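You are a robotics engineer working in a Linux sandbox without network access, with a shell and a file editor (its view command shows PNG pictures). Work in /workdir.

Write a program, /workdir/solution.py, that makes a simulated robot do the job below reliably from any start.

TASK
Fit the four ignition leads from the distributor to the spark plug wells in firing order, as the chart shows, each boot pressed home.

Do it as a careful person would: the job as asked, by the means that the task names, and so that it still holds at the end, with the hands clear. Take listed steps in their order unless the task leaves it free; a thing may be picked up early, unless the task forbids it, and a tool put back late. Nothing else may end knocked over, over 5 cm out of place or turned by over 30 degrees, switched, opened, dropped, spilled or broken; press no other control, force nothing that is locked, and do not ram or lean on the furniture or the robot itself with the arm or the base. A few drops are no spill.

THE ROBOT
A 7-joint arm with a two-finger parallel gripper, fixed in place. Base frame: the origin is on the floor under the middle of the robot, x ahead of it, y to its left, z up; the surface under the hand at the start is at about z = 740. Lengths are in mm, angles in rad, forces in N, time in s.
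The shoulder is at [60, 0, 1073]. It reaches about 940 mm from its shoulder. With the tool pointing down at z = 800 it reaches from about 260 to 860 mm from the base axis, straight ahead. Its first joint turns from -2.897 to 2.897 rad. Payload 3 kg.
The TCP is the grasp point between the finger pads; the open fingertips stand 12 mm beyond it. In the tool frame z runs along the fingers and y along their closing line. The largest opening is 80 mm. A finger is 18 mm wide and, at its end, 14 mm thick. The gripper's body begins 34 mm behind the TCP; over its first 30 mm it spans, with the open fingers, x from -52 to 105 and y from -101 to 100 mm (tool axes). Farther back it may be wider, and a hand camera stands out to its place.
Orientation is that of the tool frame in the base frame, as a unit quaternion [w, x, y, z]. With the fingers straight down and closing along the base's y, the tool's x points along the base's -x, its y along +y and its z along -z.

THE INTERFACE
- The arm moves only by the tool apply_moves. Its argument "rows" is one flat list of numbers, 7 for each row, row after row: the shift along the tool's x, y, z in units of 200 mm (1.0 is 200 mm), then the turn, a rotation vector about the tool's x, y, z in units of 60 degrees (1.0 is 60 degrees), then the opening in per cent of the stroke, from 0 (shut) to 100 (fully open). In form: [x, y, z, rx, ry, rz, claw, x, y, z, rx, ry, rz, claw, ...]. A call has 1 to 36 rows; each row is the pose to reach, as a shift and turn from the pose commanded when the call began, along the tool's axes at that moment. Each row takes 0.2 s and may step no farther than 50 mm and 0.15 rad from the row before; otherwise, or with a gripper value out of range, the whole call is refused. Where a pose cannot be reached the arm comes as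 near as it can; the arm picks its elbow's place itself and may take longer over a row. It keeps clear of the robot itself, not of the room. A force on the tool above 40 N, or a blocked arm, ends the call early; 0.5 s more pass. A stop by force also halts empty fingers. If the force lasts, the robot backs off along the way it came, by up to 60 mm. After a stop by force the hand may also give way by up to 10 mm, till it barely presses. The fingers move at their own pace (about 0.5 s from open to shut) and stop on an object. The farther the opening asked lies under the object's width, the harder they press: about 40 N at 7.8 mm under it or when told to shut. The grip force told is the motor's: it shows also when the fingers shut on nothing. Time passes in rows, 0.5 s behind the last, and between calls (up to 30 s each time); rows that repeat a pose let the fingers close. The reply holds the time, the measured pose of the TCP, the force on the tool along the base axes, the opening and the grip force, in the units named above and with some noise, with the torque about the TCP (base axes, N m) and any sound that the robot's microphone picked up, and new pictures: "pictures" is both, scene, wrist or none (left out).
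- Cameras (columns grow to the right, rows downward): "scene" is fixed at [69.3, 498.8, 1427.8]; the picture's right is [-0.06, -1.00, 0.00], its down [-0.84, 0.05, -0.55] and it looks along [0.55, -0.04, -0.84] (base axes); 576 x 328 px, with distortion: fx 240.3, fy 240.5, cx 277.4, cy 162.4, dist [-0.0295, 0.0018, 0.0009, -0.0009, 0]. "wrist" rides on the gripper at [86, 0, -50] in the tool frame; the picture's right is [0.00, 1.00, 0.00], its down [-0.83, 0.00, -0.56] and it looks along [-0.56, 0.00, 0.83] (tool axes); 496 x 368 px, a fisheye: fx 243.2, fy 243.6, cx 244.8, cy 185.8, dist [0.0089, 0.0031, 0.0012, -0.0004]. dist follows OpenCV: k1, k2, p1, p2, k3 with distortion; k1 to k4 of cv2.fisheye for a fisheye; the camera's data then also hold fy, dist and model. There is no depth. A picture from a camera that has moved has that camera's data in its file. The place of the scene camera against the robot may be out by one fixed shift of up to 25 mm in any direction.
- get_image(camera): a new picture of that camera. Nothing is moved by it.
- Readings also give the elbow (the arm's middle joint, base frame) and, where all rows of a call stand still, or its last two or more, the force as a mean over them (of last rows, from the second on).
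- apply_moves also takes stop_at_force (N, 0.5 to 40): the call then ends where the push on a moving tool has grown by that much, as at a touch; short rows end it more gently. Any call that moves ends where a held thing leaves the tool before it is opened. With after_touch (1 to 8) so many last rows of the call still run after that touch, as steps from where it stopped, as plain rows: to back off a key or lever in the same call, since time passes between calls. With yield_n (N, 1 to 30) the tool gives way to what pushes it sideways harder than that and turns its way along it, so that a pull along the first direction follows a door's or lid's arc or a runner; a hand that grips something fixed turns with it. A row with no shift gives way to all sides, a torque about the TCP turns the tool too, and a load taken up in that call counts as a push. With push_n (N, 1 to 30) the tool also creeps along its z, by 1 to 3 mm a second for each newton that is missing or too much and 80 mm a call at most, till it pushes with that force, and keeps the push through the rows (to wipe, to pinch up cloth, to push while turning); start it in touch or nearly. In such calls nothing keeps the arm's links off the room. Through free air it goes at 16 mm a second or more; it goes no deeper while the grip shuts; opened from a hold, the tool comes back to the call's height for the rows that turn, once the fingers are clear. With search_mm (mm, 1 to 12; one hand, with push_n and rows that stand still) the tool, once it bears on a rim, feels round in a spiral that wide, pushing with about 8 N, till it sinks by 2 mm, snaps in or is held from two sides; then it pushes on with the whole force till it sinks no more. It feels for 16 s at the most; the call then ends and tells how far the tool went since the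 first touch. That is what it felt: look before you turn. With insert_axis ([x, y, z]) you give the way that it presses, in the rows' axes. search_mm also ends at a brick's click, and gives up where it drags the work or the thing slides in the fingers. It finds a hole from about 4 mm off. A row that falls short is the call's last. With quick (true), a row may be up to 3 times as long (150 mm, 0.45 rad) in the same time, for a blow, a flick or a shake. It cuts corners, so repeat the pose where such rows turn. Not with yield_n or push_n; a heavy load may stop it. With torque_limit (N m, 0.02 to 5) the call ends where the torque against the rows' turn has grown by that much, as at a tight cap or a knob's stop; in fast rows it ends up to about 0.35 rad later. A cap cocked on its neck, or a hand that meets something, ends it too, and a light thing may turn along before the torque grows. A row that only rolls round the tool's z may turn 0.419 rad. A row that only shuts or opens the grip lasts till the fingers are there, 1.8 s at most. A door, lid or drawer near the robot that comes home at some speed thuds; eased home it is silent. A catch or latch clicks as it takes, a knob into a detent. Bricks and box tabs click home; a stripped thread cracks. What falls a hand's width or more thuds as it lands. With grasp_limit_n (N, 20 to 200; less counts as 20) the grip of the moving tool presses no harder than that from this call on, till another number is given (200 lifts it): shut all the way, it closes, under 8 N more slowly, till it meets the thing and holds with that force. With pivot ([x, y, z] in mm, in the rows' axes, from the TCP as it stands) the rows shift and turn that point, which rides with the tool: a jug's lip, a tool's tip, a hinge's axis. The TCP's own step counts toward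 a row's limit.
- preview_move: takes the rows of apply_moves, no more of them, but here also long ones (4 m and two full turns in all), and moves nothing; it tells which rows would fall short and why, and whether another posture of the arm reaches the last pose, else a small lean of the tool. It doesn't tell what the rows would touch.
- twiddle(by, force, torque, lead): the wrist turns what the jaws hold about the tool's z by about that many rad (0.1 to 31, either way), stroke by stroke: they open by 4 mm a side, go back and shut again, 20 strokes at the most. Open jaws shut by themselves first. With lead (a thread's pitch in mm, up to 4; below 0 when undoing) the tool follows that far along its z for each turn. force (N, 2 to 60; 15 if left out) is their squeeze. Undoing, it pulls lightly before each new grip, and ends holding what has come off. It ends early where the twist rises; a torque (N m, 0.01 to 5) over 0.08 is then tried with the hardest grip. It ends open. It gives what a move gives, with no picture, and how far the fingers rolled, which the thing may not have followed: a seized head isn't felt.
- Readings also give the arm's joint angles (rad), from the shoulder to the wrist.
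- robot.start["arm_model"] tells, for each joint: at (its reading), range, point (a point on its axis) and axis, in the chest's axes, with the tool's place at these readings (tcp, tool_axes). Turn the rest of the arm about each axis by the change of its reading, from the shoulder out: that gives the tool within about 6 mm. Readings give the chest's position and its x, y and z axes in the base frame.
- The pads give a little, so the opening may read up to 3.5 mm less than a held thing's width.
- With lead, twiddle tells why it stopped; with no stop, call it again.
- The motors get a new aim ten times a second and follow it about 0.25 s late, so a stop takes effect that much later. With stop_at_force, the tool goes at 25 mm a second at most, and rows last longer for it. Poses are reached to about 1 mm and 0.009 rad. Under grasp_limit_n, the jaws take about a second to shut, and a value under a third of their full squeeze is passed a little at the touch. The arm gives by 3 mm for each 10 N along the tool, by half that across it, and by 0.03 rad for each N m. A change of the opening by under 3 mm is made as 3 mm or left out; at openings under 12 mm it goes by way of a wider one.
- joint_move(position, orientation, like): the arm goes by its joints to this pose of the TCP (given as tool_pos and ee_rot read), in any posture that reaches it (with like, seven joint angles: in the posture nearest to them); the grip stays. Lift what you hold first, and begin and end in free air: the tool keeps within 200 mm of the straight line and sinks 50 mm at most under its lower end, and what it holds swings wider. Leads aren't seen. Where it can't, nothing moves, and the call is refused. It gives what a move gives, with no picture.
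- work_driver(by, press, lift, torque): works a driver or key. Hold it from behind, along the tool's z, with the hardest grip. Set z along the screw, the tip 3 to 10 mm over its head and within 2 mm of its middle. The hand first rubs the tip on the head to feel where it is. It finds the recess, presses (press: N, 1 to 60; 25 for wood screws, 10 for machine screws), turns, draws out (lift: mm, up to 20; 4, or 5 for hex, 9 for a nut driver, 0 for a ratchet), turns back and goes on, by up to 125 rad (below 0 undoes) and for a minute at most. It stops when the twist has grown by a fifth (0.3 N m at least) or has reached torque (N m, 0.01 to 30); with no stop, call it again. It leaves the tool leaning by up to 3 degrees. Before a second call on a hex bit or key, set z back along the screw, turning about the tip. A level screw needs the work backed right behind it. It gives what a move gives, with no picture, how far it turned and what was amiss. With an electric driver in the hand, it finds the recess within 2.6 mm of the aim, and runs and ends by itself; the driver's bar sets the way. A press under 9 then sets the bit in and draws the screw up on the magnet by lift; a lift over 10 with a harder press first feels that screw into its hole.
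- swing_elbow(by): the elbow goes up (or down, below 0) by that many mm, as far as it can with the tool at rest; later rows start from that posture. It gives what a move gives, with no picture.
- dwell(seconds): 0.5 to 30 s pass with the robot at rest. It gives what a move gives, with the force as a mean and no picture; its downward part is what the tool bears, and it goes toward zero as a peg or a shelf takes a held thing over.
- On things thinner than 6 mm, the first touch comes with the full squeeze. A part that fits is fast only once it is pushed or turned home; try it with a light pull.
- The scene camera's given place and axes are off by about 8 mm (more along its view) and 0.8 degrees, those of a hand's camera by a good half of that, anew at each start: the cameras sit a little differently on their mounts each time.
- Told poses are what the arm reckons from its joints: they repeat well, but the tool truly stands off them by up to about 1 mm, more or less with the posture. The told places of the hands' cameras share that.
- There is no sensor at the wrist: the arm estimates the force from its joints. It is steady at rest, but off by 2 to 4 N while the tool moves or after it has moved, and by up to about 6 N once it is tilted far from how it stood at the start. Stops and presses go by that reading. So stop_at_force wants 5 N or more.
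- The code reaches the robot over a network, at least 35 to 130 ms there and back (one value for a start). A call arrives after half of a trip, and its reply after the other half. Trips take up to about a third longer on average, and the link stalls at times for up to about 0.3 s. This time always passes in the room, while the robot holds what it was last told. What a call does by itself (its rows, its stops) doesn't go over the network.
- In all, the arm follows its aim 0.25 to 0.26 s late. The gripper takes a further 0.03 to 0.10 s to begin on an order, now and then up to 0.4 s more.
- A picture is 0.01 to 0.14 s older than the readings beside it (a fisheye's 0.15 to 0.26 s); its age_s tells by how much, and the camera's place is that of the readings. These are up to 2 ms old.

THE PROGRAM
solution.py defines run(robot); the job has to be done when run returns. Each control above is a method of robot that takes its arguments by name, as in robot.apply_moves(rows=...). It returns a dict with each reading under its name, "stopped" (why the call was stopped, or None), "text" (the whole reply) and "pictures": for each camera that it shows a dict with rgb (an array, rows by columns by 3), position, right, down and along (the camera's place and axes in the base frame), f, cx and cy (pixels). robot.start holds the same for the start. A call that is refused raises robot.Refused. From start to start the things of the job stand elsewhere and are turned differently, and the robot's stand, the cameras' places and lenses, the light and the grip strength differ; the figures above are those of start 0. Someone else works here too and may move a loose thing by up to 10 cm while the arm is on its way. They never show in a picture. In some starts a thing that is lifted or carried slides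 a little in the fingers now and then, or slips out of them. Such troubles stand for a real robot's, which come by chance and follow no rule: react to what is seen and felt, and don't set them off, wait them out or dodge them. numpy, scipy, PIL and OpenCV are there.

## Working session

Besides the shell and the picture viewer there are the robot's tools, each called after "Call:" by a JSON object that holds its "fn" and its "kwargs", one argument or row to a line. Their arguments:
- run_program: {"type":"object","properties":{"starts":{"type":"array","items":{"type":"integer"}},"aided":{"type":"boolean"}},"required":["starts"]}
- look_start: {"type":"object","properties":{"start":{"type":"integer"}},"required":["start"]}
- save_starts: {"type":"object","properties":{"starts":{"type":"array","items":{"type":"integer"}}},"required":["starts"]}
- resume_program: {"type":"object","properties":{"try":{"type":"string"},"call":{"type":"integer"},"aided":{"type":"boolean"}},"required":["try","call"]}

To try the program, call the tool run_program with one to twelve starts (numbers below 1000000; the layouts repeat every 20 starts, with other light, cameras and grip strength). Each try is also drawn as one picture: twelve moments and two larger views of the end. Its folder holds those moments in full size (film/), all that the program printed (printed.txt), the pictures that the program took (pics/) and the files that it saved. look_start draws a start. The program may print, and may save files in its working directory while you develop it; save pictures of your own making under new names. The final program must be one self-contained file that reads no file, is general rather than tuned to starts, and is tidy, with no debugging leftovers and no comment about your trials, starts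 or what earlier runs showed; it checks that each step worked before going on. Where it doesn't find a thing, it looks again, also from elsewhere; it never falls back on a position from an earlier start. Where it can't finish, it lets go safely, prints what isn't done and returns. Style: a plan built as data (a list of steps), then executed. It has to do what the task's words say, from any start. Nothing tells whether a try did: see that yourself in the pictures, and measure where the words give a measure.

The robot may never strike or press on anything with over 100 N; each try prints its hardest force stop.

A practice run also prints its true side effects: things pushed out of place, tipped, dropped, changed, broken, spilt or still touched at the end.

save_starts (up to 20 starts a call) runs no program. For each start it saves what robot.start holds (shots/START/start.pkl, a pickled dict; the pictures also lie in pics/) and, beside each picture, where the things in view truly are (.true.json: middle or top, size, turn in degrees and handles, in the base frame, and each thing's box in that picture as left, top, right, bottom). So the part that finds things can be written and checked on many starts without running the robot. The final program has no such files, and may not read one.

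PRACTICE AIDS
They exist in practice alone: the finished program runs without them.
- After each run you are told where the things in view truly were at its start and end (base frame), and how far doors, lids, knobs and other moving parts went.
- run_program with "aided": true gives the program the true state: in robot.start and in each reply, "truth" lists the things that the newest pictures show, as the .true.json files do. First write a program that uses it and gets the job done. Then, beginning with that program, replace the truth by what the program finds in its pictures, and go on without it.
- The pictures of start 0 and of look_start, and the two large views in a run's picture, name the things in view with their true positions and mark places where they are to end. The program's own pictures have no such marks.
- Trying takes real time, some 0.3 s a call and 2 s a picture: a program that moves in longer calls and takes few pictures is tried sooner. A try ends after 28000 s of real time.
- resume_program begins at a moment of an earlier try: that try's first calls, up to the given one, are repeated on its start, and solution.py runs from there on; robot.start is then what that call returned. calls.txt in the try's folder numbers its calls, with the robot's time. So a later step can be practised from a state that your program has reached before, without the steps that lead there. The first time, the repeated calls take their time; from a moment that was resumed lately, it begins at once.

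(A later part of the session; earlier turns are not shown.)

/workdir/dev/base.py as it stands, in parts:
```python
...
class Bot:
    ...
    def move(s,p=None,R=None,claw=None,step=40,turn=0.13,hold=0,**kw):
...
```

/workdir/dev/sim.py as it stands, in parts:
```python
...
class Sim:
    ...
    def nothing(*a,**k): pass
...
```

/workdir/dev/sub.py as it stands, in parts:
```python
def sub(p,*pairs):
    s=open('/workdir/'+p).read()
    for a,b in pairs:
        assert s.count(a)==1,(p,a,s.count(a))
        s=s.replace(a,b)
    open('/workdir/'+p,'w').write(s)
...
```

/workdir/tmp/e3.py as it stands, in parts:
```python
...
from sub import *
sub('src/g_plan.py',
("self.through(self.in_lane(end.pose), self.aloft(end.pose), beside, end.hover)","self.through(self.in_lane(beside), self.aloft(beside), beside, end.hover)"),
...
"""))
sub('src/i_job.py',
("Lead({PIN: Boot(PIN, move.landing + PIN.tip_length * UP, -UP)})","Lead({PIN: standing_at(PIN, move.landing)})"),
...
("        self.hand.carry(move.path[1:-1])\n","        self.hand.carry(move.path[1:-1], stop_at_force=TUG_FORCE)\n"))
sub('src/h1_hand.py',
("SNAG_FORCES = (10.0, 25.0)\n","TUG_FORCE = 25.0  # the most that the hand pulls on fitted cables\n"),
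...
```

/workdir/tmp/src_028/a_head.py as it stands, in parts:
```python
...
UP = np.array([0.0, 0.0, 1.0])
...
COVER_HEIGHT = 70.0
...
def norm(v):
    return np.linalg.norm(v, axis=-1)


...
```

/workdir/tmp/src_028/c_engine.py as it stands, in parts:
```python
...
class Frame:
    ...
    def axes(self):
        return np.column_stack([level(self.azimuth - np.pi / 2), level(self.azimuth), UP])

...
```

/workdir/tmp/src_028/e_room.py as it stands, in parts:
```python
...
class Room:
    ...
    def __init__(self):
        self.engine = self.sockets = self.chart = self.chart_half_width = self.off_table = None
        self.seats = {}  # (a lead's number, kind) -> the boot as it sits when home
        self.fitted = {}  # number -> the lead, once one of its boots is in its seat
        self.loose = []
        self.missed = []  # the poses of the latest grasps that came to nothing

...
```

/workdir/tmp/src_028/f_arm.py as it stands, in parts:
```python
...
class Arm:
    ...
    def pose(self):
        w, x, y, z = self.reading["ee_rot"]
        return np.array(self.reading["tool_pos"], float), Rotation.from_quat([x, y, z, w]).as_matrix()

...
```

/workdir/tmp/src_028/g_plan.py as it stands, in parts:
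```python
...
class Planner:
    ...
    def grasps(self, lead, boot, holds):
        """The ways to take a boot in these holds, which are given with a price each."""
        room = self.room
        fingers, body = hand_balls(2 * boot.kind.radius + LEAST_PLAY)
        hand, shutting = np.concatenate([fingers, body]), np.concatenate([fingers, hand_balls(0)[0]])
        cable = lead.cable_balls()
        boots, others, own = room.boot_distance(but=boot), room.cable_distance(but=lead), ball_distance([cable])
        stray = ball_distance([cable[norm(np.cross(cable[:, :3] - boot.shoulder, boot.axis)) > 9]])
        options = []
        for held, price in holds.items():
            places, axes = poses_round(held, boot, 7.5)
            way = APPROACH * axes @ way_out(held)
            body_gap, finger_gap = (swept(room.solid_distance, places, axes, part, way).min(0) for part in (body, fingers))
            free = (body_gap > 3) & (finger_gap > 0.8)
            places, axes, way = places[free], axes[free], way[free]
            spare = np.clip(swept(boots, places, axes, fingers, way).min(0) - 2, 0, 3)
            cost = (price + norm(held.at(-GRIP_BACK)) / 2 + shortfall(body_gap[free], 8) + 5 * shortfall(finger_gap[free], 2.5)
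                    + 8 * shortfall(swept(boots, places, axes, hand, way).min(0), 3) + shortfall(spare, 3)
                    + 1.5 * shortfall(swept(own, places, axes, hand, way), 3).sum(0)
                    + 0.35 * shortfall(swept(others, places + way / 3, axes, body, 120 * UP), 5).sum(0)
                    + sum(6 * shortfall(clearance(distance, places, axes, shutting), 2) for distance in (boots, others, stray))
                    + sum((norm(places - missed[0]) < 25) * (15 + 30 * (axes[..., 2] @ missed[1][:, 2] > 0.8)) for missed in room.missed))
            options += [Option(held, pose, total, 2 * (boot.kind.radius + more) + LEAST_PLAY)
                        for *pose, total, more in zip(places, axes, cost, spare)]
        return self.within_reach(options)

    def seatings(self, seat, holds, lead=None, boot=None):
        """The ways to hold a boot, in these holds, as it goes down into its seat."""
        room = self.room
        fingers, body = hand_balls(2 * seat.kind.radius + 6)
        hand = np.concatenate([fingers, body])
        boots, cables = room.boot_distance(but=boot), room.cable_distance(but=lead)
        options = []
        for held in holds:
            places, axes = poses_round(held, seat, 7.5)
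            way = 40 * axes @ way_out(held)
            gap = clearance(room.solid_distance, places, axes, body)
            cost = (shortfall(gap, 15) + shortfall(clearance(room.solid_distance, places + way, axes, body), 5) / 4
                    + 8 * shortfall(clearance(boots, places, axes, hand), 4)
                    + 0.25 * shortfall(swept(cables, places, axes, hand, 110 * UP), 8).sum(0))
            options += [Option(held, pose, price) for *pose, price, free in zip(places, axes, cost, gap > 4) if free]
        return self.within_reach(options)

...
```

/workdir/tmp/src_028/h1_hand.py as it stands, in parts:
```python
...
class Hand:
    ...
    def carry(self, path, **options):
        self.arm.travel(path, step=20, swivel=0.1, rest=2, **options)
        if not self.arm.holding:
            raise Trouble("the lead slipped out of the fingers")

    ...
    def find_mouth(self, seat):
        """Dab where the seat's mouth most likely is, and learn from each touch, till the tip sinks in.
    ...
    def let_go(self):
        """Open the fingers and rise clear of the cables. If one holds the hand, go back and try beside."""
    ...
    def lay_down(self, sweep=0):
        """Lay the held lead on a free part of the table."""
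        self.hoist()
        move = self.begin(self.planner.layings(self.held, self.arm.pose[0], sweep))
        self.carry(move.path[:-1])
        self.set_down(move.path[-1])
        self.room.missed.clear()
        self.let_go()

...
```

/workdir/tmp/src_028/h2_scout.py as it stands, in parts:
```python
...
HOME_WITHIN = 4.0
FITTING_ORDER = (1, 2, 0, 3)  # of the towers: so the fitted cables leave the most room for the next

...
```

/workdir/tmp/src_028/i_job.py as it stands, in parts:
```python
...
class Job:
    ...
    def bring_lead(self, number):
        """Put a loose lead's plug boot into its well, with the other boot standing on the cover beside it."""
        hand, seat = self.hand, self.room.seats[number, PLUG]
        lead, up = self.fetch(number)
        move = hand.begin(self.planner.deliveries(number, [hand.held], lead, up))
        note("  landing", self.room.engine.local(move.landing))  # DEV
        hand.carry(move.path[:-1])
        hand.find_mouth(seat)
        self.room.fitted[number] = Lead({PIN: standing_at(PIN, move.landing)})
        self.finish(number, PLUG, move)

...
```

View /workdir/tmp/v.png

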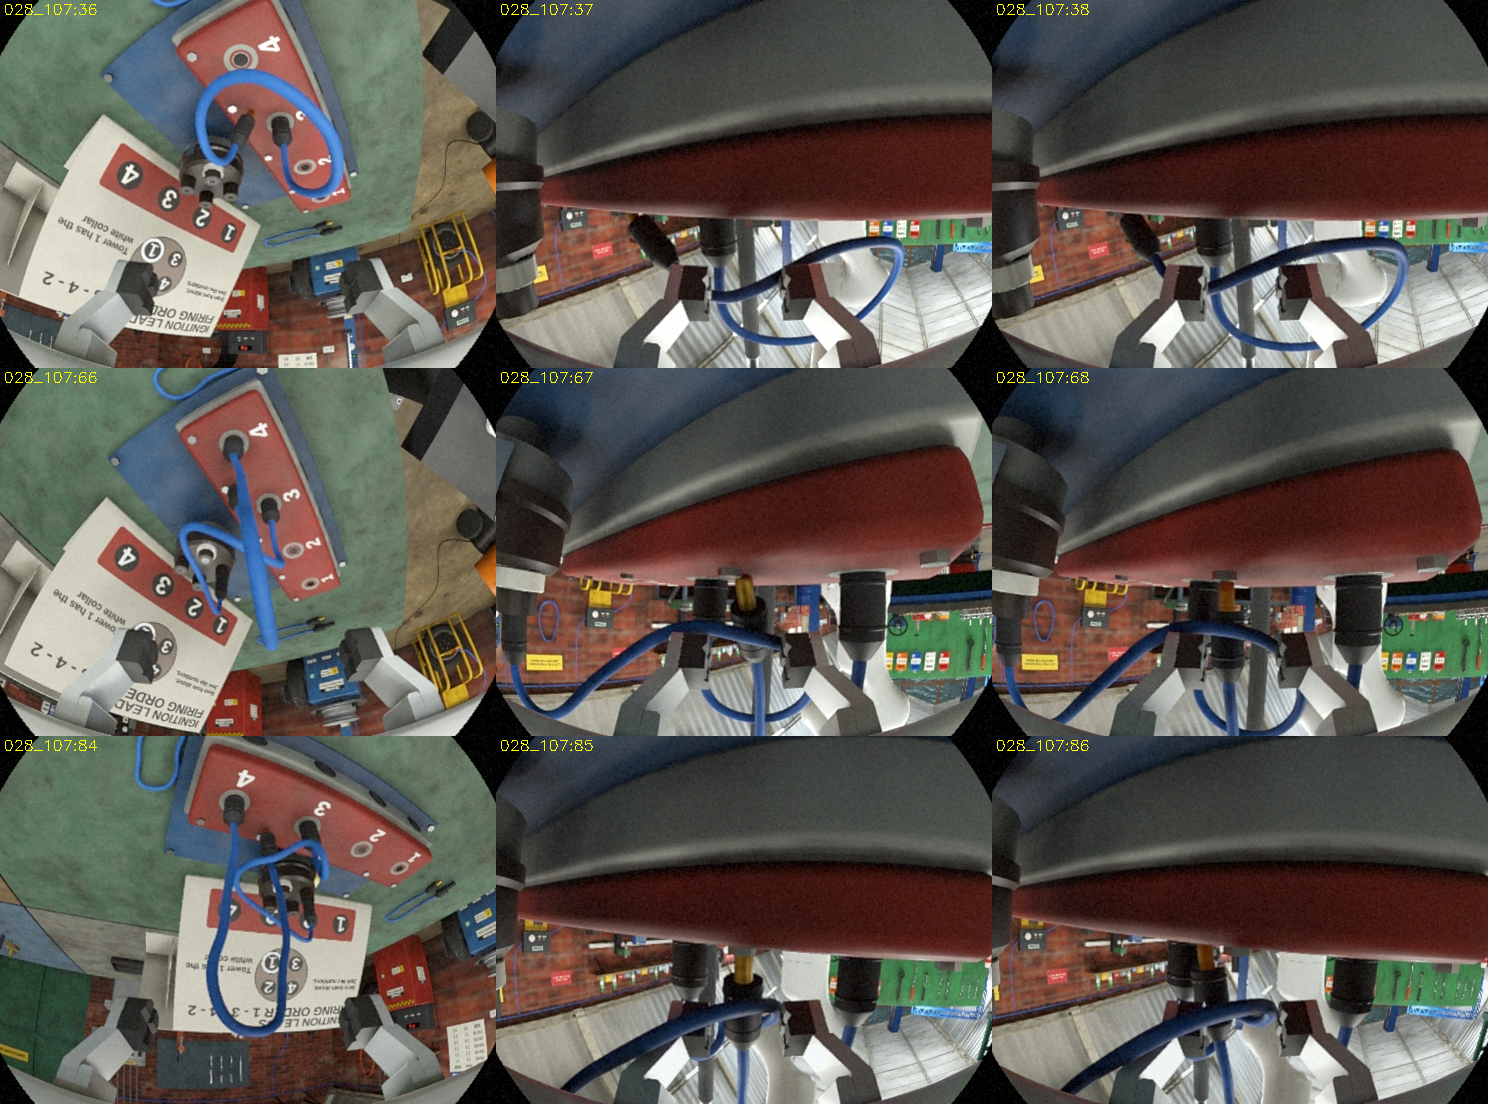

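```bash
cd /workdir && sed -i 's/^FITTING_ORDER = (1, 2, 0, 3)/FITTING_ORDER = (0, 1, 2, 3)/' src/h2_scout.py && python build.py lib && python build.py dev && cd dev && (timeout 3000 python sim.py t29 0:12 > /tmp/t29.txt 2>&1; cat /tmp/t29.txt)
```

```text
Still running in the background as job /tmp/bash_jobs.1000/3af5f2ed4c71 (pid 14281).
```

```bash
cat /tmp/t29.txt | cut -c1-700
```

```text
1 OK |1P c6a45 c12a45 |1D costs5.05inf c5a50 |2P c31a-70 c20a-70 |2D costs15.90inf c16a40 |3P c13a-70 c5a-70 |3D costs32.84inf c33a50 |4P c39a90 c5a90 c9a45 c19a45 |4D costs52.54inf c53a-60 (168s)
2 OK |1P c7a40 c9a40 |1D costs2.61inf c3a50 |2P c4a45 c6a45 |2D costs5.08inf c5a50 |3P c15a-70 c6a-70 |3D costs18.16inf c18a50 |4P c39a90 c10a90 c7a45 c17a45 |4D costs10.07inf c10a50 F7@508 F7@515 (171s)
0 OK |1P c40a110 !fingers did not close on p |1P c44a-110 c9a-110 c7a40 c9a40 |1D costs2.62inf c3a50 |2P c4a45 c6a45 |2D costs4.94inf c5a50 |3P c4a40 c3a40 |3D costs16.78inf c17a50 |4P c39a90 c2a90 c39a90 c1a90 c5a40 c31a40 F42@587 !arm was stopped: force pas F6@593 c15a40 |4P c39a90 c7a90 c40a-110 c4a-110 c5a40 c31a40 F42@808 !arm was stopped: force pas c15a40 |4P c39a-90 c3a-90 c39a-90 c3a-90 c5a40 c32a40 F45@1040 !arm was stopped: force pas F7@1046 c18a40 |4P c40a70 c3a70 c39a90 c7a90 c5a40 c30a40 F42@1254 !arm was stopped: force pas c16a40 |4P c44a-90 c6a-90 c39a90 c3a90 c5a40 c31a40 F43@1471 !arm was stopped: force pas F7@1478 c19a40 |4P c39a90 c3a90 c39a-90 c2a-90 c17a-70 c36a-70 |4D c
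3 OK |1P c39a90 c13a90 c4a45 c12a45 |1D costs7.51inf c8a50 |2P c25a-70 c23a-70 |2D costs11.19inf c11a50 |3P c39a90 c11a90 c39a90 c10a90 c4a45 c5a45 |3D costs53.62inf c54a50 F12@448 F6@449 |4P c39a90 c5a90 c8a45 c17a45 |4D costs56.69inf c57a30 (212s)
5 OK |1P c7a40 c9a40 |1D costs5.70inf c6a50 |2P c4a45 c6a45 |2D costs4.16inf c4a50 |3P c12a-70 c5a-70 |3D costs21.95inf c22a50 |4P c39a90 c6a90 c9a45 c19a45 |4D costs17.82inf c18a40 (156s)
4 FAIL |1P c7a45 c23a45 |1D costs9.70inf c10a40 |2P c18a-70 c28a-70 |2D costs21.44inf c21a40 |3P c12a-70 c6a-70 |3D costs42.50inf c42a50 |4P c40a110 c7a110 c4a45 c21a45 |4D costs45.90inf c46a-75 !fingers did not close on d |4D costs76.26inf c81a40 F7@508 F15@510 F12@511 F16@515 !arm was stopped: touch F24@520 F6@520 F6@522 |4D costsinf43.01 c49a40 F25@556 !arm was stopped: touch F27@558 F9@559 |4D costsinf48.91 c51a50 !fingers did not close on c F11@600 snag3.52.25-9.79 F13@602 |4D costsinf59.44 c59a60 F7@635 !fingers did not close on c |4D costsinfinf c1a50 c20a50 !boot is not home yet (313s)
6 OK |1P c7a40 c9a40 |1D costs3.27inf c3a50 |2P c4a45 c6a45 |2D costs4.86inf c5a50 |3P c39a90 c8a90 c4a45 c3a45 |3D costs17.95inf c18a50 |4P c48a90 c6a90 c4a45 c11a45 |4D costs15.02inf c15a50 (178s)
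8 OK |1P c7a40 c9a40 |1D costs4.24inf c4a60 |2P c4a45 c6a45 |2D costs8.07inf c8a50 |3P c4a40 c3a40 |3D costs18.89inf c19a40 |4P c20a-70 c21a-70 |4D costs18.05inf c18a60 (139s)
7 OK |1P c39a90 c10a90 c7a40 c9a40 |1D costs3.23inf c3a50 |2P c39a90 c5a90 c39a90 c4a90 c14a-70 c23a-70 F37@334 |2D costs6.49inf c6a50 |3P c13a-70 c6a-70 |3D costs47.98inf c48a50 |4P c39a90 c7a90 c4a40 c17a40 |4D costs70.41inf c70a-60 F10@676 (210s)
10 OK |1P c7a40 c9a40 |1D costs2.67inf c3a50 |2P c6a45 c6a45 |2D costs12.98inf c13a50 |3P c15a-70 c6a-70 |3D costs24.18inf c24a50 |4P c15a-70 c14a-70 |4D costs12.49inf c12a60 (134s)
9 OK |1P c39a90 c20a90 c7a40 c9a40 |1D costs2.58inf c3a50 |2P c26a40 F83@185 F6@186 !fingers did not close on p |2P c42a-125 c10a-125 c4a45 c10a45 |2D costs8.03inf c8a50 |3P c51a45 !fingers did not close on p |3P c54a90 c18a90 c39a45 c4a45 |3D costs11.26inf c11a50 |4P c90a90 c5a90 c4a40 c125a40 |4D costs13.30inf c13a50 (243s)
11 OK |1P c4a45 c12a45 |1D costs12.56inf c13a60 |2P c47a-140 c25a-140 c4a40 c13a40 |2D costs38.28inf c38a50 F6@243 |3P c50a-90 c22a-90 c13a-70 c5a-70 |3D costs38.28inf c38a50 |4P c50a90 c4a90 c6a40 c17a40 |4D costs24.30inf c24a40 (197s)
```

```bash
cd /workdir && cat dev/sim.py | cut -c1-220
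```

```text
"""An offline stand-in for the robot: my own cable model, my kinematics, perfect sight."""
import os; os.environ['OMP_NUM_THREADS']=os.environ['OPENBLAS_NUM_THREADS']='1'
from common import *
import mujoco
from scipy.spatial import ConvexHull
N=18; EI=0.0015; MPIN=0.012; MC=0.016; DT=0.004
f=lambda v:' '.join(f'{x/1000:.6f}' for x in np.ravel(v))
def q_of(M): return np.roll(Rotation.from_matrix(M).as_quat(),1)
fq=lambda M:' '.join(map(str,q_of(M)))
DIRS=unit(lattice((-1,0,1),(-1,0,1),(-1,0,1))); DIRS=DIRS[norm(DIRS)>0.5]
def hull(b): p=(b[:,None,:3]+b[:,None,3:]*DIRS).reshape(-1,3); return p[ConvexHull(p).vertices]
FING=np.array([[x*a,y,z] for x in(-1,1) for a,y,z in((9,0,12),(9,14,12),(9,0,-6),(10.5,8,-40),(10.5,27,-40),(10.5,27,-24))],float)
MESH=dict(body=hull(np.concatenate([balls(12,(-10,10),(-90,90),[-46]),balls(27,[0],(-76,76),(-62,-76))])),cam=hull(balls(12,(88,108),(-10,10),(-58,-76))),
  brk=hull(np.concatenate([balls(8,[88],(-8,8),[-76]),balls(8,[30],(-8,8),[-98])])),bump=hull(balls(10,(-30,-42),(-10,10),(-58,-82))),
  wrist=hull(balls(45,[0],[0],(-135,-180))),knob=hull(balls(65,[0],[0],(-215,-260))),fL=FING,fR=FING*[1,-1,1])
def rest_shape(B,line):
    sh,ax=B['plug boot']; A=np.array([ax,unit(np.cross(UP,ax)),np.cross(ax,unit(np.cross(UP,ax)))]); l=(line-sh)@A.T
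    if norm(l[0])>norm(l[-1]): l=l[::-1]
    pin=(B['distributor boot'][0]-sh)@A.T,B['distributor boot'][1]@A.T
    l=np.vstack([[-34,0,0],l[2:-2],pin[0]-34*pin[1]]); l[1:-1]=ndimage.gaussian_filter1d(l,0.7,axis=0,mode='nearest')[1:-1]
    s=np.append(0,np.cumsum(norm(np.diff(l,axis=0))))
    return np.column_stack([np.interp(np.linspace(0,s[-1],N+1),s,c) for c in l.T]),pin,sh,A.T
def lead_xml(i,P,pin,pos,A):
    k=EI/(0.344/N); o=f'<body name="P{i}" pos="{f(pos)}" quat="{fq(A)}"><freejoint name="j{i}"/>'
    o+=f'<geom class="l" type="cylinder" fromto="{f([0,0,0,-27,0,0])}" size="0.0095" mass="0.014"/><geom class="l" type="capsule" fromto="{f([22,0,0,-28,0,0])}" size="0.0059" mass="0.003" name="P{i}t"/>'
    J=f'<joint type="ball" stiffness="{k}" damping="{k*0.06}" armature="2e-6"/>'; prev=np.zeros(3)
    for j in range(N):
        o+=f'<body name="c{i}_{j}" pos="{f(P[j]-prev)}">{J}<geom class="l" type="capsule" fromto="0 0 0 {f(P[j+1]-P[j])}" size="0.0035" mass="{MC/N}"/>'; prev=P[j]
    a=pin[1]
    o+=f'<body name="D{i}" pos="{f(P[N]-prev)}">{J}<geom class="l" type="cylinder" fromto="{f([7*a,34*a])}" size="0.008" mass="{MPIN*0.8}"/><geom class="l" name="D{i}t" type="capsule" fromto="{f([4*a,45.8*a])}" size="0.0
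    return o+'</body>'*(N+1)
@cache
def known():
    K={}
    for d in sorted(glob.glob('/workdir/runs/0[1-9]?_start*'))[::-1]:
        s=int(d.split('start')[-1])%20
        if s in K or int(d.split('/')[-1][:3])<13: continue
        try: S=[x for x in states(d) if x['tag']=='loose'][0]
        except Exception: continue
        if len(S['leads'])==4 and all(len(b)==2 for b,_ in S['leads']): K[s]=S
    return K
class Sim:
    class Refused(Exception): pass
    def __init__(s,n,mu=0.7):
        s.n=n; s.mu=mu; s.rng=r=np.random.default_rng(n); s.start=dict(tools.load(n%20)); s.K=Kinematics(s.start); K=known()
        S=K.get(n%20) or K[sorted(K)[r.integers(len(K))]]; E0=Frame(*S['engine'])
        if n%20 in K: s.E=E0; s.C=Frame(*S['chart'])
        else:
            o,az=pickle.load(open('/workdir/dev/layouts.pkl','rb'))[n%20]; s.E=Frame(np.append(o[:2],810),az)
            s.C=Frame(s.E.world([r.uniform(-90,90),r.uniform(196,280),-70]),az+r.uniform(-.2,.2))
        if n>=20: d=np.append(r.normal(size=2)*8,0); s.E=Frame(s.E.origin+d,s.E.azimuth+r.normal()*.02); s.C=Frame(s.C.origin+d,s.C.azimuth)
        W=lambda p:s.E.world(E0.local(p)); s.rest=[]; s.leads=[]
        for B,line in S['leads']:
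            B={k:(W(a),W(a+b)-W(a)) for k,(a,b) in B.items()}; P,pin,sh,A=R=rest_shape(B,W(line)); s.rest.append(R)
            s.leads.append(({PLUG:Boot(PLUG,*B['plug boot']),PIN:Boot(PIN,*B['distributor boot'])},sh+P@A.T))
        s.q=s.K.home.copy(); s.t=0; s.opening=80; s.active=[]; s.saved={}; s.welds={}; s.notip=set(); s.m=None; s.text=''; s.frames=[]; s.peak=0; s.log=[]; s.idle=0; s.F=np.zeros(6); s.last=-9
        s.cmd=s.fk(); s.build()
    def fk(s): p,a,_,_=s.K.forward(s.q[None]); return p[0],a[0]
    def statics(s):
        box=lambda lo,hi:lattice(*zip(lo,hi)); cyl=lambda c,r,z0,z1:np.array([[c[0]+r*np.cos(a),c[1]+r*np.sin(a),z] for a in np.arange(16)*np.pi/8 for z in(z0,z1)])
        o=[(box((-186,-73,-70),(186,172,-58)),(60,90,160)),(box((-163,-53,-60),(163,50,-22)),(150,150,150)),(box((-158,-45,-30),(158,45,0)),(190,60,50)),
           (box((-52,98,-60),(0,138,-12)),(190,170,60)),(cyl((0,118),41,-60,10),(70,55,50))]+[(cyl(t,10,5,26.4),(90,75,70)) for t in TOWERS]
        t=np.tan(CHART_LEAN)
        return [(s.E.world(p),c) for p,c in o]+[(s.C.world([[u,v,z] for u in(-205,205) for v,z in((0,0),(265*t,265),(265*t+8,265),(8,0))]),(235,230,215))]
    def build(s):
        if s.m is not None:
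            for i in s.built: a=s.m.jnt_qposadr[s.m.joint(f'j{i}').id]; s.saved[i]=s.d.qpos[a:a+7+4*(N+1)].copy()
            hq=s.d.qpos[:9].copy()
        else: hq=None
        p,a=s.fk(); st=s.statics()
        x=f'<mujoco><option timestep="{DT}" integrator="implicitfast" cone="elliptic" impratio="3" iterations="30" tolerance="1e-6" viscosity="0.003"/><default><geom friction="{s.mu}" solref="0.008 1" solimp="0.97 0.999 
        x+=''.join(f'<mesh name="{k}" vertex="{f(v)}"/>' for k,v in [*MESH.items(),*((f's{i}',v[0]) for i,v in enumerate(st))])+'</asset><worldbody>'
        x+=f'<geom type="plane" size="3 3 1" pos="0 0 {(s.E.origin[2]-70)/1000}"/>'+''.join(f'<geom type="mesh" mesh="s{i}"/>' for i in range(len(st)))
        x+=f'<body name="aim" mocap="true" pos="{f(p)}" quat="{fq(a)}"/><body name="hand" childclass="h" gravcomp="1" pos="{f(p)}" quat="{fq(a)}"><freejoint/><inertial pos="0 0 0" mass="2" diaginertia=".05 .05 .05"/>'
        x+=''.join(f'<geom type="mesh" mesh="{k}" name="{k}"/>' for k in list(MESH)[:6])
        for k,sg in(('fL',1),('fR',-1)): x+=f'<body name="{k}" gravcomp="1"><joint name="{k}" type="slide" axis="0 {sg} 0" damping="60" armature="0.5"/><geom type="mesh" mesh="{k}" name="{k}" mass="0.05"/></body>'
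        x+='</body>'+''.join(lead_xml(i,*s.rest[i]) for i in s.active)+'</worldbody><equality><weld body1="aim" body2="hand" solref="0.02 1" solimp="0.9 0.9 0.001"/><joint joint1="fL" joint2="fR"/>'
        if s.active: x+=f'<weld name="grip" body1="hand" body2="P{s.active[0]}" active="false" torquescale="1"/>'
        x+=''.join(f'<weld name="{k}{i}" body1="world" body2="{k}{i}" active="false" torquescale="1"/>' for i in s.active for k in 'PD')
        x+='</equality><actuator><position joint="fL" kp="5000" forcerange="-12 12"/></actuator></mujoco>'
        s.m=m=mujoco.MjModel.from_xml_string(x); s.d=d=mujoco.MjData(m); s.built=list(s.active)
        if hq is not None: d.qpos[:9]=hq
        else: d.qpos[7:9]=.04
        for i in s.active:
            if i in s.saved: a=m.jnt_qposadr[m.joint(f'j{i}').id]; d.qpos[a:a+len(s.saved[i])]=s.saved[i]
        s.sync(); mujoco.mj_forward(m,d)
    def sync(s):
        m,d=s.m,s.d; d.eq_active[2:]=0
        for k,(b,rel) in s.welds.items(): e=m.equality(k).id; m.eq_obj2id[e]=m.body(b).id; m.eq_data[e,:3]=0; m.eq_data[e,3:10]=rel; d.eq_active[e]=1
        for i in s.active:
            for k in 'PD':
                b=f'{k}{i}'; g=m.geom(b+'t').id; m.geom_contype[g]=m.geom_contype[g-1]=4+(b not in s.notip)+2*(b!=s.gripped)
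        for k in('fL','fR'): m.geom_contype[m.geom(k).id]=0
    @property
    def gripped(s): return s.welds['grip'][0] if 'grip' in s.welds else None
    def body(s,b): b=s.d.body(b); return b.xpos*1000,b.xmat.reshape(3,3).copy()
    def weld(s,key,b,to='world'):
        (p,A),(q,B)=s.body(to),s.body(b); s.welds[key]=b,np.append((q-p)@A/1000,q_of(A.T@B)); s.sync()
    def boot(s,b):
        p,A=s.body(b)
        if b[0]=='P': return Boot(PLUG,p,A[:,0])
        a=A@s.rest[int(b[1])][1][1]; return Boot(PIN,p+34*a,a)
    def update(s):
        for i in s.active: b=s.m.body(f'c{i}_0').id; s.leads[i]=({PLUG:s.boot(f'P{i}'),PIN:s.boot(f'D{i}')},s.d.xpos[b:b+N+1]*1000)
    def touching(s):
        m=s.m; return {(m.geom(h).name,m.body(m.geom_bodyid[o]).name) for c in s.d.contact.geom for h,o in(c,c[::-1]) if 2<=m.geom_bodyid[h]<=4}
    def go(s,pose,dur,limit=40,base=0):
        """simulate; the share done before a force stop, or None"""
        d=s.d; p0,q0=d.mocap_pos[0].copy(),d.mocap_quat[0].copy(); p1,q1=pose[0]/1000,q_of(pose[1]); q1*=np.sign(q0@q1) or 1; n=max(int(dur/DT/3),1)
        s.update(); H=np.concatenate(hand_balls(80))
        near=s.active and clearance(ball_distance([np.column_stack([s.leads[i][1],np.full(N+1,4)]) for i in s.active]+[b.balls() for i in s.active for b in s.leads[i][0].values()]),pose[0][None],pose[1][None],H)[0]<35
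        s.idle=0 if near else s.idle+dur
        if s.idle>1 or not s.active:
            d.mocap_pos[0]=d.qpos[:3]=p1; d.mocap_quat[0]=d.qpos[3:7]=q1; d.qvel[:8]=0; d.qpos[7:9]=d.ctrl[0]; s.t+=dur; s.F[:]=0; mujoco.mj_kinematics(s.m,d); return
        for k in range(1,n+1):
            d.mocap_pos[0]=p0+(p1-p0)*k/n; d.mocap_quat[0]=unit(q0+(q1-q0)*k/n); mujoco.mj_step(s.m,d,3); s.t+=3*DT
            if d.time<2.5*DT: raise RuntimeError('unstable')
            F=np.zeros(6); w=np.zeros(6); hb=s.m.geom_bodyid[d.contact.geom]; hb=(hb>=2)&(hb<=4)
            for c in np.flatnonzero(hb.any(1)):
                mujoco.mj_contactForce(s.m,d,c,w); g=w[:3]@d.contact.frame[c].reshape(3,3)*(1 if hb[c,1] else -1); F[:3]+=g; F[3:]+=np.cross(d.contact.pos[c]-d.qpos[:3],g)
            if s.gripped and s.gripped not in s.welds: F[:3]+=d.efc_force[7:10]
            s.F+=.25*(F-s.F)
            if norm(s.F[:3])>s.peak: s.peak=norm(s.F[:3]); s.peak_at=s.t,s.touching() if s.peak>4 else ()
            if norm(s.F[:3]-base)>limit or norm(s.F[:3])>40: s.snap(); return k/n
        if s.t>s.last+.35: s.snap()
    def snap(s): s.update(); s.last=s.t; s.frames.append((s.t,s.body('hand'),s.d.qpos[7]*1000,[s.leads[i] for i in s.active],norm(s.F[:3]),lib.TAG[0]))
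    def reply(s,stopped=None):
        p,a=s.fk(); text,s.text=s.text,''
        return {'t':round(s.t,1),'tool_pos':p,'ee_rot':q_of(a),'contact_force':s.F[:3].copy(),'moment':s.F[3:].copy(),'gripper_width':round(s.d.qpos[7]*2000-1.5*bool(s.gripped),1),'joint angles':s.q.copy(),'stopped':stop
    def goals(s,rows):
        p,a=s.cmd
        return [((p+a@r[:3]*200,a@turn(r[3:6]*np.pi/3)),r[6]*.8) for r in np.reshape(rows,(-1,7))]
    def ik(s,pose,q,n=8): q,e=s.K.solve(pose[0][None],pose[1][None],q[None],n); return q[0],e[0]
    def preview_move(s,rows):
        q=s.q
        for pose,_ in s.goals(rows):
            q,e=s.ik(pose,q,12)
            if e>.02: return {'would fall short':1,'text':''}
        return {}
    def jaws(s,opening):
        if abs(opening-s.opening)<.1: return
        s.opening=opening; p,a=s.fk()
        if opening==0:
            i=min(range(4),key=lambda i:min(norm(s.leads[i][1]-p)))
            if i not in s.active: s.active.append(i); s.build()
        elif s.gripped: del s.welds['grip']; s.sync()
        s.d.ctrl[0]=opening/2000
        seated=[b for b in s.welds if b!='grip' and norm(s.boot(b).at(-19)-p)<14]
        if opening==0 and seated: s.d.ctrl[0]=.009
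        if opening or seated: s.go((p,a),.5)
        for k in range(40 if opening==0 else 0):
            s.go((p,a),.012); T=s.touching(); both=seated or sorted({b for h,b in T if h=='fL'}&{b for h,b in T if h=='fR'})
            if both and (k>30 or seated or s.d.qpos[7]<{'P':.0099,'D':.0087,'c':.004}[both[0][0]]): s.weld('grip',both[0],'hand'); s.d.ctrl[0]=s.d.qpos[7]; break
    def stop(s,q0,share):
        peak=norm(s.F[:3]); s.q=q0+(s.q-q0)*share
        if peak>30:
            for _ in range(12):
                if norm(s.F[:3])<15: break
                p,a=s.fk(); s.q=s.ik((p+2*unit(s.F[:3]),a),s.q)[0]; d=s.d; p,a=s.fk(); d.mocap_pos[0]=p/1000; s.F*=.7; s.go((p,a),.1,99)
        s.cmd=s.fk(); return s.reply(f'the force passed its limit at {peak:.0f} N' if peak>39 else 'touch')
    def apply_moves(s,rows,stop_at_force=None,**kw):
        base=s.F[:3].copy()
        for pose,opening in s.goals(rows):
            s.jaws(opening); q0=s.q; p0=s.fk()[0]; s.q,_=s.ik(pose,s.q); s.cmd=pose; goal=s.fk(); g=s.gripped
            if g in s.welds and goal[0][2]>p0[2]+1: del s.welds[g]; s.sync(); s.text+='heard pop'
            if g and g not in s.welds and g[0]!='c' and g in s.notip and s.boot(g).tip[2]>s.E.origin[2]+70: s.notip.discard(g)
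            share=s.go(goal,max(.2,norm(goal[0]-p0)/40) if norm(goal[0]-p0)>5 or not stop_at_force else .1,stop_at_force or 40,base if stop_at_force else 0)
            if share: return s.stop(q0,share)
        s.go(s.fk(),.2); return s.reply()
    def joint_move(s,position,orientation,like):
        q,e=s.ik((np.array(position),Rotation.from_quat(np.roll(orientation,-1)).as_matrix()),np.array(like),20)
        if e>.02: raise s.Refused('no posture')
        n=int(np.abs(q-s.q).max()/.04)+2; start=s.q
        for k in range(1,n+1):
            q0=s.q; s.q=start+(q-start)*(1-np.cos(np.pi*k/n))/2; share=s.go(s.fk(),.04+.4/n)
            if share: return s.stop(q0,share)
        s.cmd=s.fk(); s.go(s.cmd,.2); return s.reply()
    def is_seated(s,i,kind): return ('P' if kind is PLUG else 'D')+str(i) in s.welds

def patch(L):
    def nothing(*a,**k): pass
    def find(self): s=self.arm.robot; self.room.place(s.E,s.C); self.room.off_table=s.E.world(np.array([p for p in lattice(span(-720,720,20),span(-400,400,20),[-70]) if abs(p[0])>560 or p[1]<-230]))
    def wiring(self):
        s=self.arm.robot; self.room.sockets=s.E.world(np.vstack([WELLS,TOWERS]))
        for n,c in enumerate(map(int,os.environ.get('ORDER','3412'))): self.room.seats[n,PLUG]=Boot(PLUG,s.E.world(WELLS[c-1]),-UP); self.room.seats[n,PIN]=Boot(PIN,s.E.world(TOWERS[(1,3,4,2).index(c)]),-UP)
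    def fine(s,l): t=np.linspace(0,N,44); return np.column_stack([np.interp(t,np.arange(N+1),c) for c in l.T])+ndimage.gaussian_filter1d(s.rng.normal(size=(44,3))*4,2,axis=0)
    def noisy(s,b): return Boot(b.kind,b.shoulder+s.rng.normal(size=3)*.5,unit(b.axis+s.rng.normal(size=3)*.02))
    def survey(self):
        s=self.arm.robot; self.look_round(L.TABLE_SIGHTS[::2]); s.update(); on=[i for i in range(4) if s.is_seated(i,PLUG) or s.is_seated(i,PIN)]
        if sorted(s.active)!=on: s.active=on; s.build()
        self.room.loose=[Lead(dict(s.leads[i][0]),fine(s,s.leads[i][1]),np.ones((43,3))) for i in range(4) if i not in on]; return []
    def watch(self):
        s=self.arm.robot; room=self.room; self.look_round(L.ENGINE_SIGHTS); s.update()
        for n,lead in list(room.fitted.items()):
            I=[i for i in s.active for k in(PLUG,PIN) if s.is_seated(i,k) and norm(s.leads[i][0][k].shoulder-room.seats[n,k].shoulder)<8]
            if not I: del room.fitted[n]; continue
            i=I[0]; lead.boots={k:room.seats[n,k] if s.is_seated(i,k) else noisy(s,s.leads[i][0][k]) for k in(PLUG,PIN)}; lead.line=fine(s,s.leads[i][1]); lead.votes=np.ones((43,3))
            if not s.is_seated(i,PIN): b=lead.boots[PIN]; L.note('  free',s.E.local(b.tip).round(),(b.axis@s.E.axes).round(2))
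    def mouth(self,seat):
        s=self.arm.robot; arm=self.arm; g=s.gripped
        if g[0]!='PD'[seat.kind is PIN]: raise Trouble('wrong thing held')
        true=s.boot(g).into(arm.pose); off=norm(true.tip-self.held.tip)
        if off>15: raise Trouble(f'held badly {off:.0f}')
        self.held=true; s.notip.add(g); s.sync(); arm.travel([aligned(arm.pose[1],true,seat)],step=8)
    def press(self,seat,hold):
        s=self.arm.robot; s.weld(s.gripped,s.gripped); self.arm.heard['snap']+=1; L.note('  press 0 0 0'); return True
    class FakeSight:
        def __init__(s,*a): pass
        def boot_match(s,*a): return [1]
    L.Sight=FakeSight; L.Arm.photo=L.Scout.measure_engine=L.Scout.study=L.note_truth=L.note_hang=L.note_state=nothing
    L.Scout.find_engine,L.Scout.read_wiring,L.Scout.survey_table,L.Scout.watch_leads,L.Hand.find_mouth,L.Hand.press_home=find,wiring,survey,watch,mouth,press
    def note_move(arm,path):
        s=arm.robot; r=arm.reading
        L.note('   mv',r['t'],s.E.local(arm.pose[0]).round(),'peak',round(s.peak),*(sorted(s.peak_at[1]) if s.peak>4 else ()),'w',arm.width,r['stopped'] or ''); s.peak=0
    L.note_move=note_move

def play(n,tag='a',attempts=6):
    s=Sim(n); out=[]; lib.note=lambda *a:out.append(' '.join(fmt(x) for x in a)); lib.print=lambda *a:lib.note('PRINT',*a); lib.ATTEMPTS=attempts; t=time.time()
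    try: lib.run(s)
    except Exception:
        import traceback; out.append('PRINT '+traceback.format_exc()[-600:].replace('\n','|'))
    os.makedirs('/workdir/sims',exist_ok=True); open(f'/workdir/sims/{tag}{n}.txt','w').write('\n'.join(out)+'\n')
    pickle.dump((s.E.origin,s.E.azimuth,s.statics(),[(a,b,c,[({k.name:(x.shoulder,x.axis) for k,x in B.items()},l) for B,l in L],F,T) for a,b,c,L,F,T in s.frames]),open(f'/workdir/sims/{tag}{n}.pkl','wb'))
    return brief(n,out)+f' ({time.time()-t:.0f}s)'
def brief(n,lines):
    o=[]
    for l in lines:
        w=l.replace('[',' ').replace(']',' ').split()
        if not w: continue
        if w[0]=='STEP' and w[1]=='seat': o.append('|'+str(['first','second','third','fourth'].index(w[3])+1)+w[5][0].upper())
        elif w[0]=='move': o.append(f'c{float(w[2]):.0f}a{w[4]}')
        elif w[0]=='TROUBLE': o.append('!'+' '.join(w[1:]).replace('the ','')[:26])
        elif w[0]=='NB': o.append(''.join(w[1:]))
        elif w[0]=='mv' and int(w[6])>5: o.append(f'F{w[6]}@{float(w[1]):.0f}')
    return f"{n} {'OK' if 'All four' in lines[-1] else 'FAIL'} "+' '.join(o)+(lines[-1] if 'Error' in lines[-1] else '')
patch(lib)
if __name__=='__main__':
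    from multiprocessing import Pool
    known(); ns=[n for a in sys.argv[2:] for n in(range(*map(int,a.split(':'))) if ':' in a else [int(a)])]
    with Pool(2) as p:
        for r in p.imap_unordered(partial(play,tag=sys.argv[1]),ns): print(r,flush=True)
```

```bash
cd /workdir && grep -n -B8 -A3 "force passed" sims/t290.txt | head -40 | cut -c1-220; grep -n -B6 -A2 "peak 83" sims/t299.txt | cut -c1-220; cd dev; (ORDER=1342 timeout 3000 python sim.py t30 0:12 > /tmp/t30.txt 2>&1; cat /tmp/t30.txt | cut -c1-500)
```

```text
296-   mv 569.20 [313.  -8. 490.] peak 0 w 16.80 
297-   mv 569.90 [327.  16. 492.] peak 0 w 16.80 
298-   mv 571.40 [151.  78. 497.] peak 0 w 16.80 
299-   mv 572.80 [-38.  74. 507.] peak 0 w 16.80 
300-   mv 574.10 [-17. -69. 490.] peak 0 w 16.80 
301-   mv 574.80 [-13. -88. 490.] peak 0 w 16.80 
302-  landing [8. 4. 0.]
303-   mv 585.10 [-20.  -6. 120.] peak 0 w 16.80 
304:   mv 586.90 [-21.  -6.  57.] peak 42 ('bump', 'c0_13') w 16.80 the force passed its limit at 42 N
305:PRINT seat the fourth lead's plug boot: the arm was stopped: the force passed its limit at 42 N
306:  TROUBLE the arm was stopped: the force passed its limit at 42 N
307-   mv 593.40 [-21.  -6. 305.] peak 6 ('bump', 'c0_13') w 16.80 
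308-   mv 598.80 [-21.  -6. 490.] peak 0 w 16.80 
309-  move cost 14.71 alpha 40 [ 6.6  0.  19.2] [-192, -172, 490] h40 t[0, 0] -> [-287, -60, -52] h40 t[0, 50] q [ 1.49 -0.51 -0.    1.99  0.    1.66 -0.  ]
--
397-   mv 790.20 [-276.  -21.  493.] peak 0 w 16.80 
398-   mv 791.40 [-201.   24.  497.] peak 0 w 16.80 
399-   mv 792.70 [-121.   56.  502.] peak 0 w 16.80 
400-   mv 794.00 [-38.  74. 507.] peak 0 w 16.80 
401-   mv 795.30 [-17. -69. 490.] peak 0 w 16.80 
402-   mv 796.00 [-14. -88. 490.] peak 0 w 16.80 
403-  landing [8. 4. 0.]
404-   mv 806.30 [-21.  -5. 120.] peak 0 w 16.80 
405:   mv 808.10 [-22.  -6.  57.] peak 42 ('bump', 'c0_13') w 16.80 the force passed its limit at 42 N
406:PRINT seat the fourth lead's plug boot: the arm was stopped: the force passed its limit at 42 N
407:  TROUBLE the arm was stopped: the force passed its limit at 42 N
408-   mv 814.60 [-22.  -6. 305.] peak 5 ('bump', 'c0_13') w 16.80 
409-   mv 820.00 [-22.  -6. 490.] peak 0 w 16.80 
410-  move cost 14.65 alpha 40 [ 6.6  0.  19.2] [-192, -172, 490] h40 t[0, 0] -> [-287, -60, -52] h40 t[0, 50] q [ 1.49 -0.51 -0.    1.99  0.    1.66 -0.  ]
--
505-   mv 1021.80 [-285.  -28.  493.] peak 0 w 16.80 
506-   mv 1023.10 [-205.   22.  497.] peak 0 w 16.80 
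507-   mv 1024.40 [-118.   57.  502.] peak 0 w 16.80 
508-   mv 1025.60 [-27.  76. 507.] peak 0 w 16.80 
509-   mv 1027.00 [ -9. -67. 490.] peak 0 w 16.80 
510-   mv 1027.70 [ -6. -87. 490.] peak 0 w 16.80 
511-  landing [ 8. 12.  0.]
512-   mv 1037.90 [-18.  -2. 120.] peak 0 w 16.80 
513:   mv 1039.70 [-19.  -2.  57.] peak 45 ('bump', 'c0_13') w 16.80 the force passed its limit at 45 N
514:PRINT seat the fourth lead's plug boot: the arm was stopped: the force passed its limit at 45 N
98-   mv 178.60 [  7. 123. 211.] peak 0 w 36.00 
99-   mv 179.90 [-389.  -66.  305.] peak 0 w 36.00 
100-   mv 181.00 [-389.  -66.    1.] peak 0 w 36.00 
101-   ready 1
102-   mv 182.30 [-389.  -66.    1.] peak 0 w 32.00 
103-   mv 184.00 [-392.  -92.  -53.] peak 0 w 32.00 
104:   mv 185.30 [-392.  -92.  -53.] peak 83 ('fL', 'c3_4') ('fR', 'c3_2') w 7.80 
105-   mv 186.50 [-392.  -92.  -53.] peak 6 ('fL', 'c3_3') ('fL', 'c3_4') ('fR', 'c3_3') w 32.00 
106-PRINT seat the second lead's plug boot: the fingers did not close on the plug boot alone
Still running in the background as job /tmp/bash_jobs.1000/d40802c3902f (pid 14760).
```

```bash
cat /tmp/t30.txt | cut -c1-620
```

```text
1 OK |1P c4a40 c3a40 |1D costs4.06inf c4a50 |2P c22a-70 c17a-70 |2D costs62.70inf c63a40 F7@207 |3P c26a-70 c20a-70 |3D costs30.70inf c31a-75 |4P c39a90 c5a90 c4a45 c9a45 |4D costs91.507.57 c8a50 !boot is not home yet |4D costs60.89inf c61a40 F16@506 F23@506 F10@526 snag8.792.424.64 F10@528 (189s)
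2 OK |1P c4a45 c3a45 |1D costs4.32inf c4a50 |2P c4a45 c12a45 |2D costs13.81inf c14a50 |3P c39a90 c10a90 c7a45 c6a45 |3D costs33.06inf c33a60 F12@373 F9@374 |4P c12a-70 c15a-70 |4D costs14.22inf c14a50 (160s)
0 FAIL |1P c40a110 !fingers did not close on p |1P c44a-110 c9a-110 c4a40 c5a40 |1D costs2.76inf c3a50 |2P c5a40 c15a40 |2D costs15.76inf c16a50 |3P c4a45 c6a45 |3D costs6.20inf c6a50 |4P c39a90 c2a90 c39a90 c1a90 c6a40 c40a40 F42@582 !arm was stopped: force pas c15a40 |4P c40a-70 c4a-70 c40a-110 c4a-110 c6a40 c39a40 F42@813 !arm was stopped: force pas c15a40 |4P c40a70 c7a70 c42a-125 c11a-125 c6a40 c40a40 F41@1035 !arm was stopped: force pas c19a40 |4P c42a-125 c7a-125 c39a90 c8a90 c6a40 c42a40 F44@1252 !arm was stopped: force pas F6@1258 c15a40 |4P c40a-110 c6a-110 c40a70 c3a70 c6a40 c38a40 F42@1474 !arm was st
4 OK |1P c12a-70 c44a-70 |1D costs5.86inf c6a50 |2P c21a-70 c22a-70 |2D costs58.34inf c58a40 F7@194 F12@195 F9@196 F7@203 |3P c23a-70 c28a-70 |3D costs82.97inf c83a40 F13@290 !something is in fingers' w F14@291 F9@298 |3D costsinf20.19 c23a50 F23@338 F27@339 !boot is not home yet |3D costs58.29inf c63a40 |4P c40a110 c7a110 c4a45 c8a45 |4D costs36.02inf c36a40 F6@557 F6@558 F12@574 snag6.748.54-5.62 F15@576 (192s)
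3 OK |1P c39a90 c13a90 c4a45 c3a45 |1D costs4.57inf c5a50 |2P c18a-70 c19a-70 |2D costs48.90inf c49a40 F6@256 F6@257 F8@264 |3P c39a90 c11a90 c39a90 c10a90 c4a45 c22a45 F46@430 !arm was stopped: force pas c13a45 |3P c40a110 c5a110 c40a70 c8a70 c39a90 c15a90 !no lead comes to lie well |3P c5a40 c6a40 |3D costs13.62inf c14a50 |4P c39a90 c2a90 c39a90 c2a90 c4a40 c12a40 F49@926 !arm was stopped: force pas c17a40 |4P c40a70 c7a70 c42a-125 c4a-125 c12a-70 c106a-70 |4D costs13.47inf c13a50 (368s)
5 OK |1P c4a40 c5a40 |1D costs2.74inf c3a50 |2P c4a45 c12a45 |2D costs24.04inf c24a40 |3P c20a-70 c14a-70 |3D costs5.67inf c6a50 |4P c39a90 c6a90 c10a45 c21a45 |4D costs44.24inf c44a-75 (170s)
6 OK |1P c4a45 c3a45 |1D costs5.25inf c5a50 |2P c4a45 c12a45 |2D costs17.64inf c18a50 |3P c39a90 c8a90 c4a45 c6a45 |3D costs3.97inf c4a50 |4P c48a90 c6a90 c7a45 c18a45 |4D costs45.43inf c45a50 F7@545 F8@546 (190s)
8 OK |1P c4a40 c3a40 |1D costs1.84inf c2a50 |2P c5a40 c15a40 |2D costs14.65inf c15a50 |3P c4a45 c6a45 |3D costs19.10inf c19a40 |4P c14a-70 c21a-70 |4D costs13.15inf c13a50 (139s)
7 OK |1P c39a90 c10a90 c4a40 c3a40 |1D costs3.80inf c4a50 |2P c39a90 c5a90 c39a90 c4a90 c35a-70 c50a-70 |2D costs257.9116.29 c16a40 !boot is not home yet |2D costs244.9534.61 c35a50 !boot is not home yet |2D costs117.329.45 c12a40 !boot is not home yet |2D costs43.61inf c45a-60 F8@496 F7@505 |3P c17a-70 c11a-70 |3D costs63.63inf c64a-75 F13@600 F10@601 |4P c39a90 c7a90 c4a40 c14a40 |4D costs40.65inf c41a50 F29@800 (288s)
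10 OK |1P c4a45 c3a45 |1D costs6.22inf c6a50 |2P c6a45 c12a45 |2D costs14.85inf c15a50 |3P c24a-70 c18a-70 |3D costs13.27inf c13a50 |4P c13a-70 c17a-70 |4D costs13.47inf c13a50 (142s)
9 OK |1P c39a90 c20a90 c4a40 c3a40 |1D costs5.26inf c5a50 |2P c27a40 F83@187 F6@188 !fingers did not close on p |2P c45a90 c8a90 c5a45 c17a45 |2D costs20.80inf c21a50 |3P c51a45 !fingers did not close on p |3P c61a110 c15a110 c35a45 F23@478 c8a45 !wrong thing held c11a45 |3P c4a40 c7a40 |3D costs6.35inf c6a50 |4P c39a90 c3a90 c39a90 c1a90 c5a40 c15a40 |4D costs13.97inf c14a50 F8@870 (290s)
11 OK |1P c4a45 c3a45 |1D costs2.79inf c3a50 |2P c47a-140 c25a-140 c4a45 c12a45 |2D costs51.09inf c51a40 F6@266 F6@267 |3P c50a-90 c22a-90 c23a-70 c24a-70 |3D costs66.41inf c66a40 F7@424 F6@448 F6@455 |4P c50a90 c4a90 c4a45 c8a45 |4D costs49.35inf c49a50 F12@593 F10@594 (214s)
```

```bash
cd /workdir && cat > /tmp/e.py <<'EOF'
import sys; sys.path.insert(0,'/workdir/dev')
from sub import *
sub('src/e_room.py',("# the poses of the latest grasps that came to nothing","# the latest poses, for taking or seating a boot, that came to nothing"),
("""    @property
    def table(self):""","""    def misgivings(self, places, axes):
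        \"\"\"A price for those poses that are like one that came to nothing.\"\"\"
        return sum((norm(places - place) < 25) * (15 + 30 * (axes[..., 2] @ tried[:, 2] > 0.8)) for place, tried in self.missed)

    @property
    def table(self):"""))
sub('src/g_plan.py',("""                    + sum((norm(places - missed[0]) < 25) * (15 + 30 * (axes[..., 2] @ missed[1][:, 2] > 0.8)) for missed in room.missed))""","""                    + room.misgivings(places, axes))"""),
("""axes, hand, 110 * UP), 8).sum(0))""","""axes, hand, 110 * UP), 8).sum(0) + room.misgivings(places, axes))"""))
sub('src/h1_hand.py',("""        self.room.missed.clear()
        self.let_go()""","""        self.room.missed = [pose for pose in self.room.missed if pose[0][2] > self.room.table + COVER_HEIGHT]
        self.let_go()"""))
sub('src/i_job.py',("""        hand.carry(move.path[:-1])
        hand.find_mouth(seat)""","""        self.room.missed.append(move.path[-1])
        hand.carry(move.path[:-1])
        self.room.missed.pop()
        hand.find_mouth(seat)"""))
EOF
python /tmp/e.py && python build.py lib && python build.py dev && cd dev && ORDER=1342 timeout 570 python sim.py t31 0 3 2>&1 | tail -20
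```

```text
0 OK |1P c40a110 !fingers did not close on p |1P c44a-110 c9a-110 c4a40 c5a40 |1D costs2.76inf c3a50 |2P c5a40 c15a40 |2D costs15.76inf c16a50 |3P c4a45 c6a45 |3D costs6.20inf c6a50 |4P c39a90 c2a90 c39a90 c1a90 c6a40 c40a40 F42@582 !arm was stopped: force pas c15a40 |4P c40a-70 c4a-70 c40a-110 c4a-110 c12a-70 c74a-70 |4D costs52.22inf c52a-50 (267s)
3 OK |1P c39a90 c13a90 c4a45 c3a45 |1D costs4.57inf c5a50 |2P c18a-70 c19a-70 |2D costs48.90inf c49a40 F6@256 F6@257 F8@264 |3P c39a90 c11a90 c39a90 c10a90 c4a45 c22a45 F46@430 !arm was stopped: force pas c13a45 |3P c40a110 c5a110 c40a70 c8a70 c39a90 c15a90 !no lead comes to lie well |3P c5a40 c6a40 |3D costs13.62inf c14a50 |4P c39a90 c2a90 c39a90 c2a90 c4a40 c12a40 F49@926 !arm was stopped: force pas c17a40 |4P c40a70 c7a70 c42a-125 c4a-125 c12a-70 c106a-70 |4D costs13.47inf c13a50 (382s)
```

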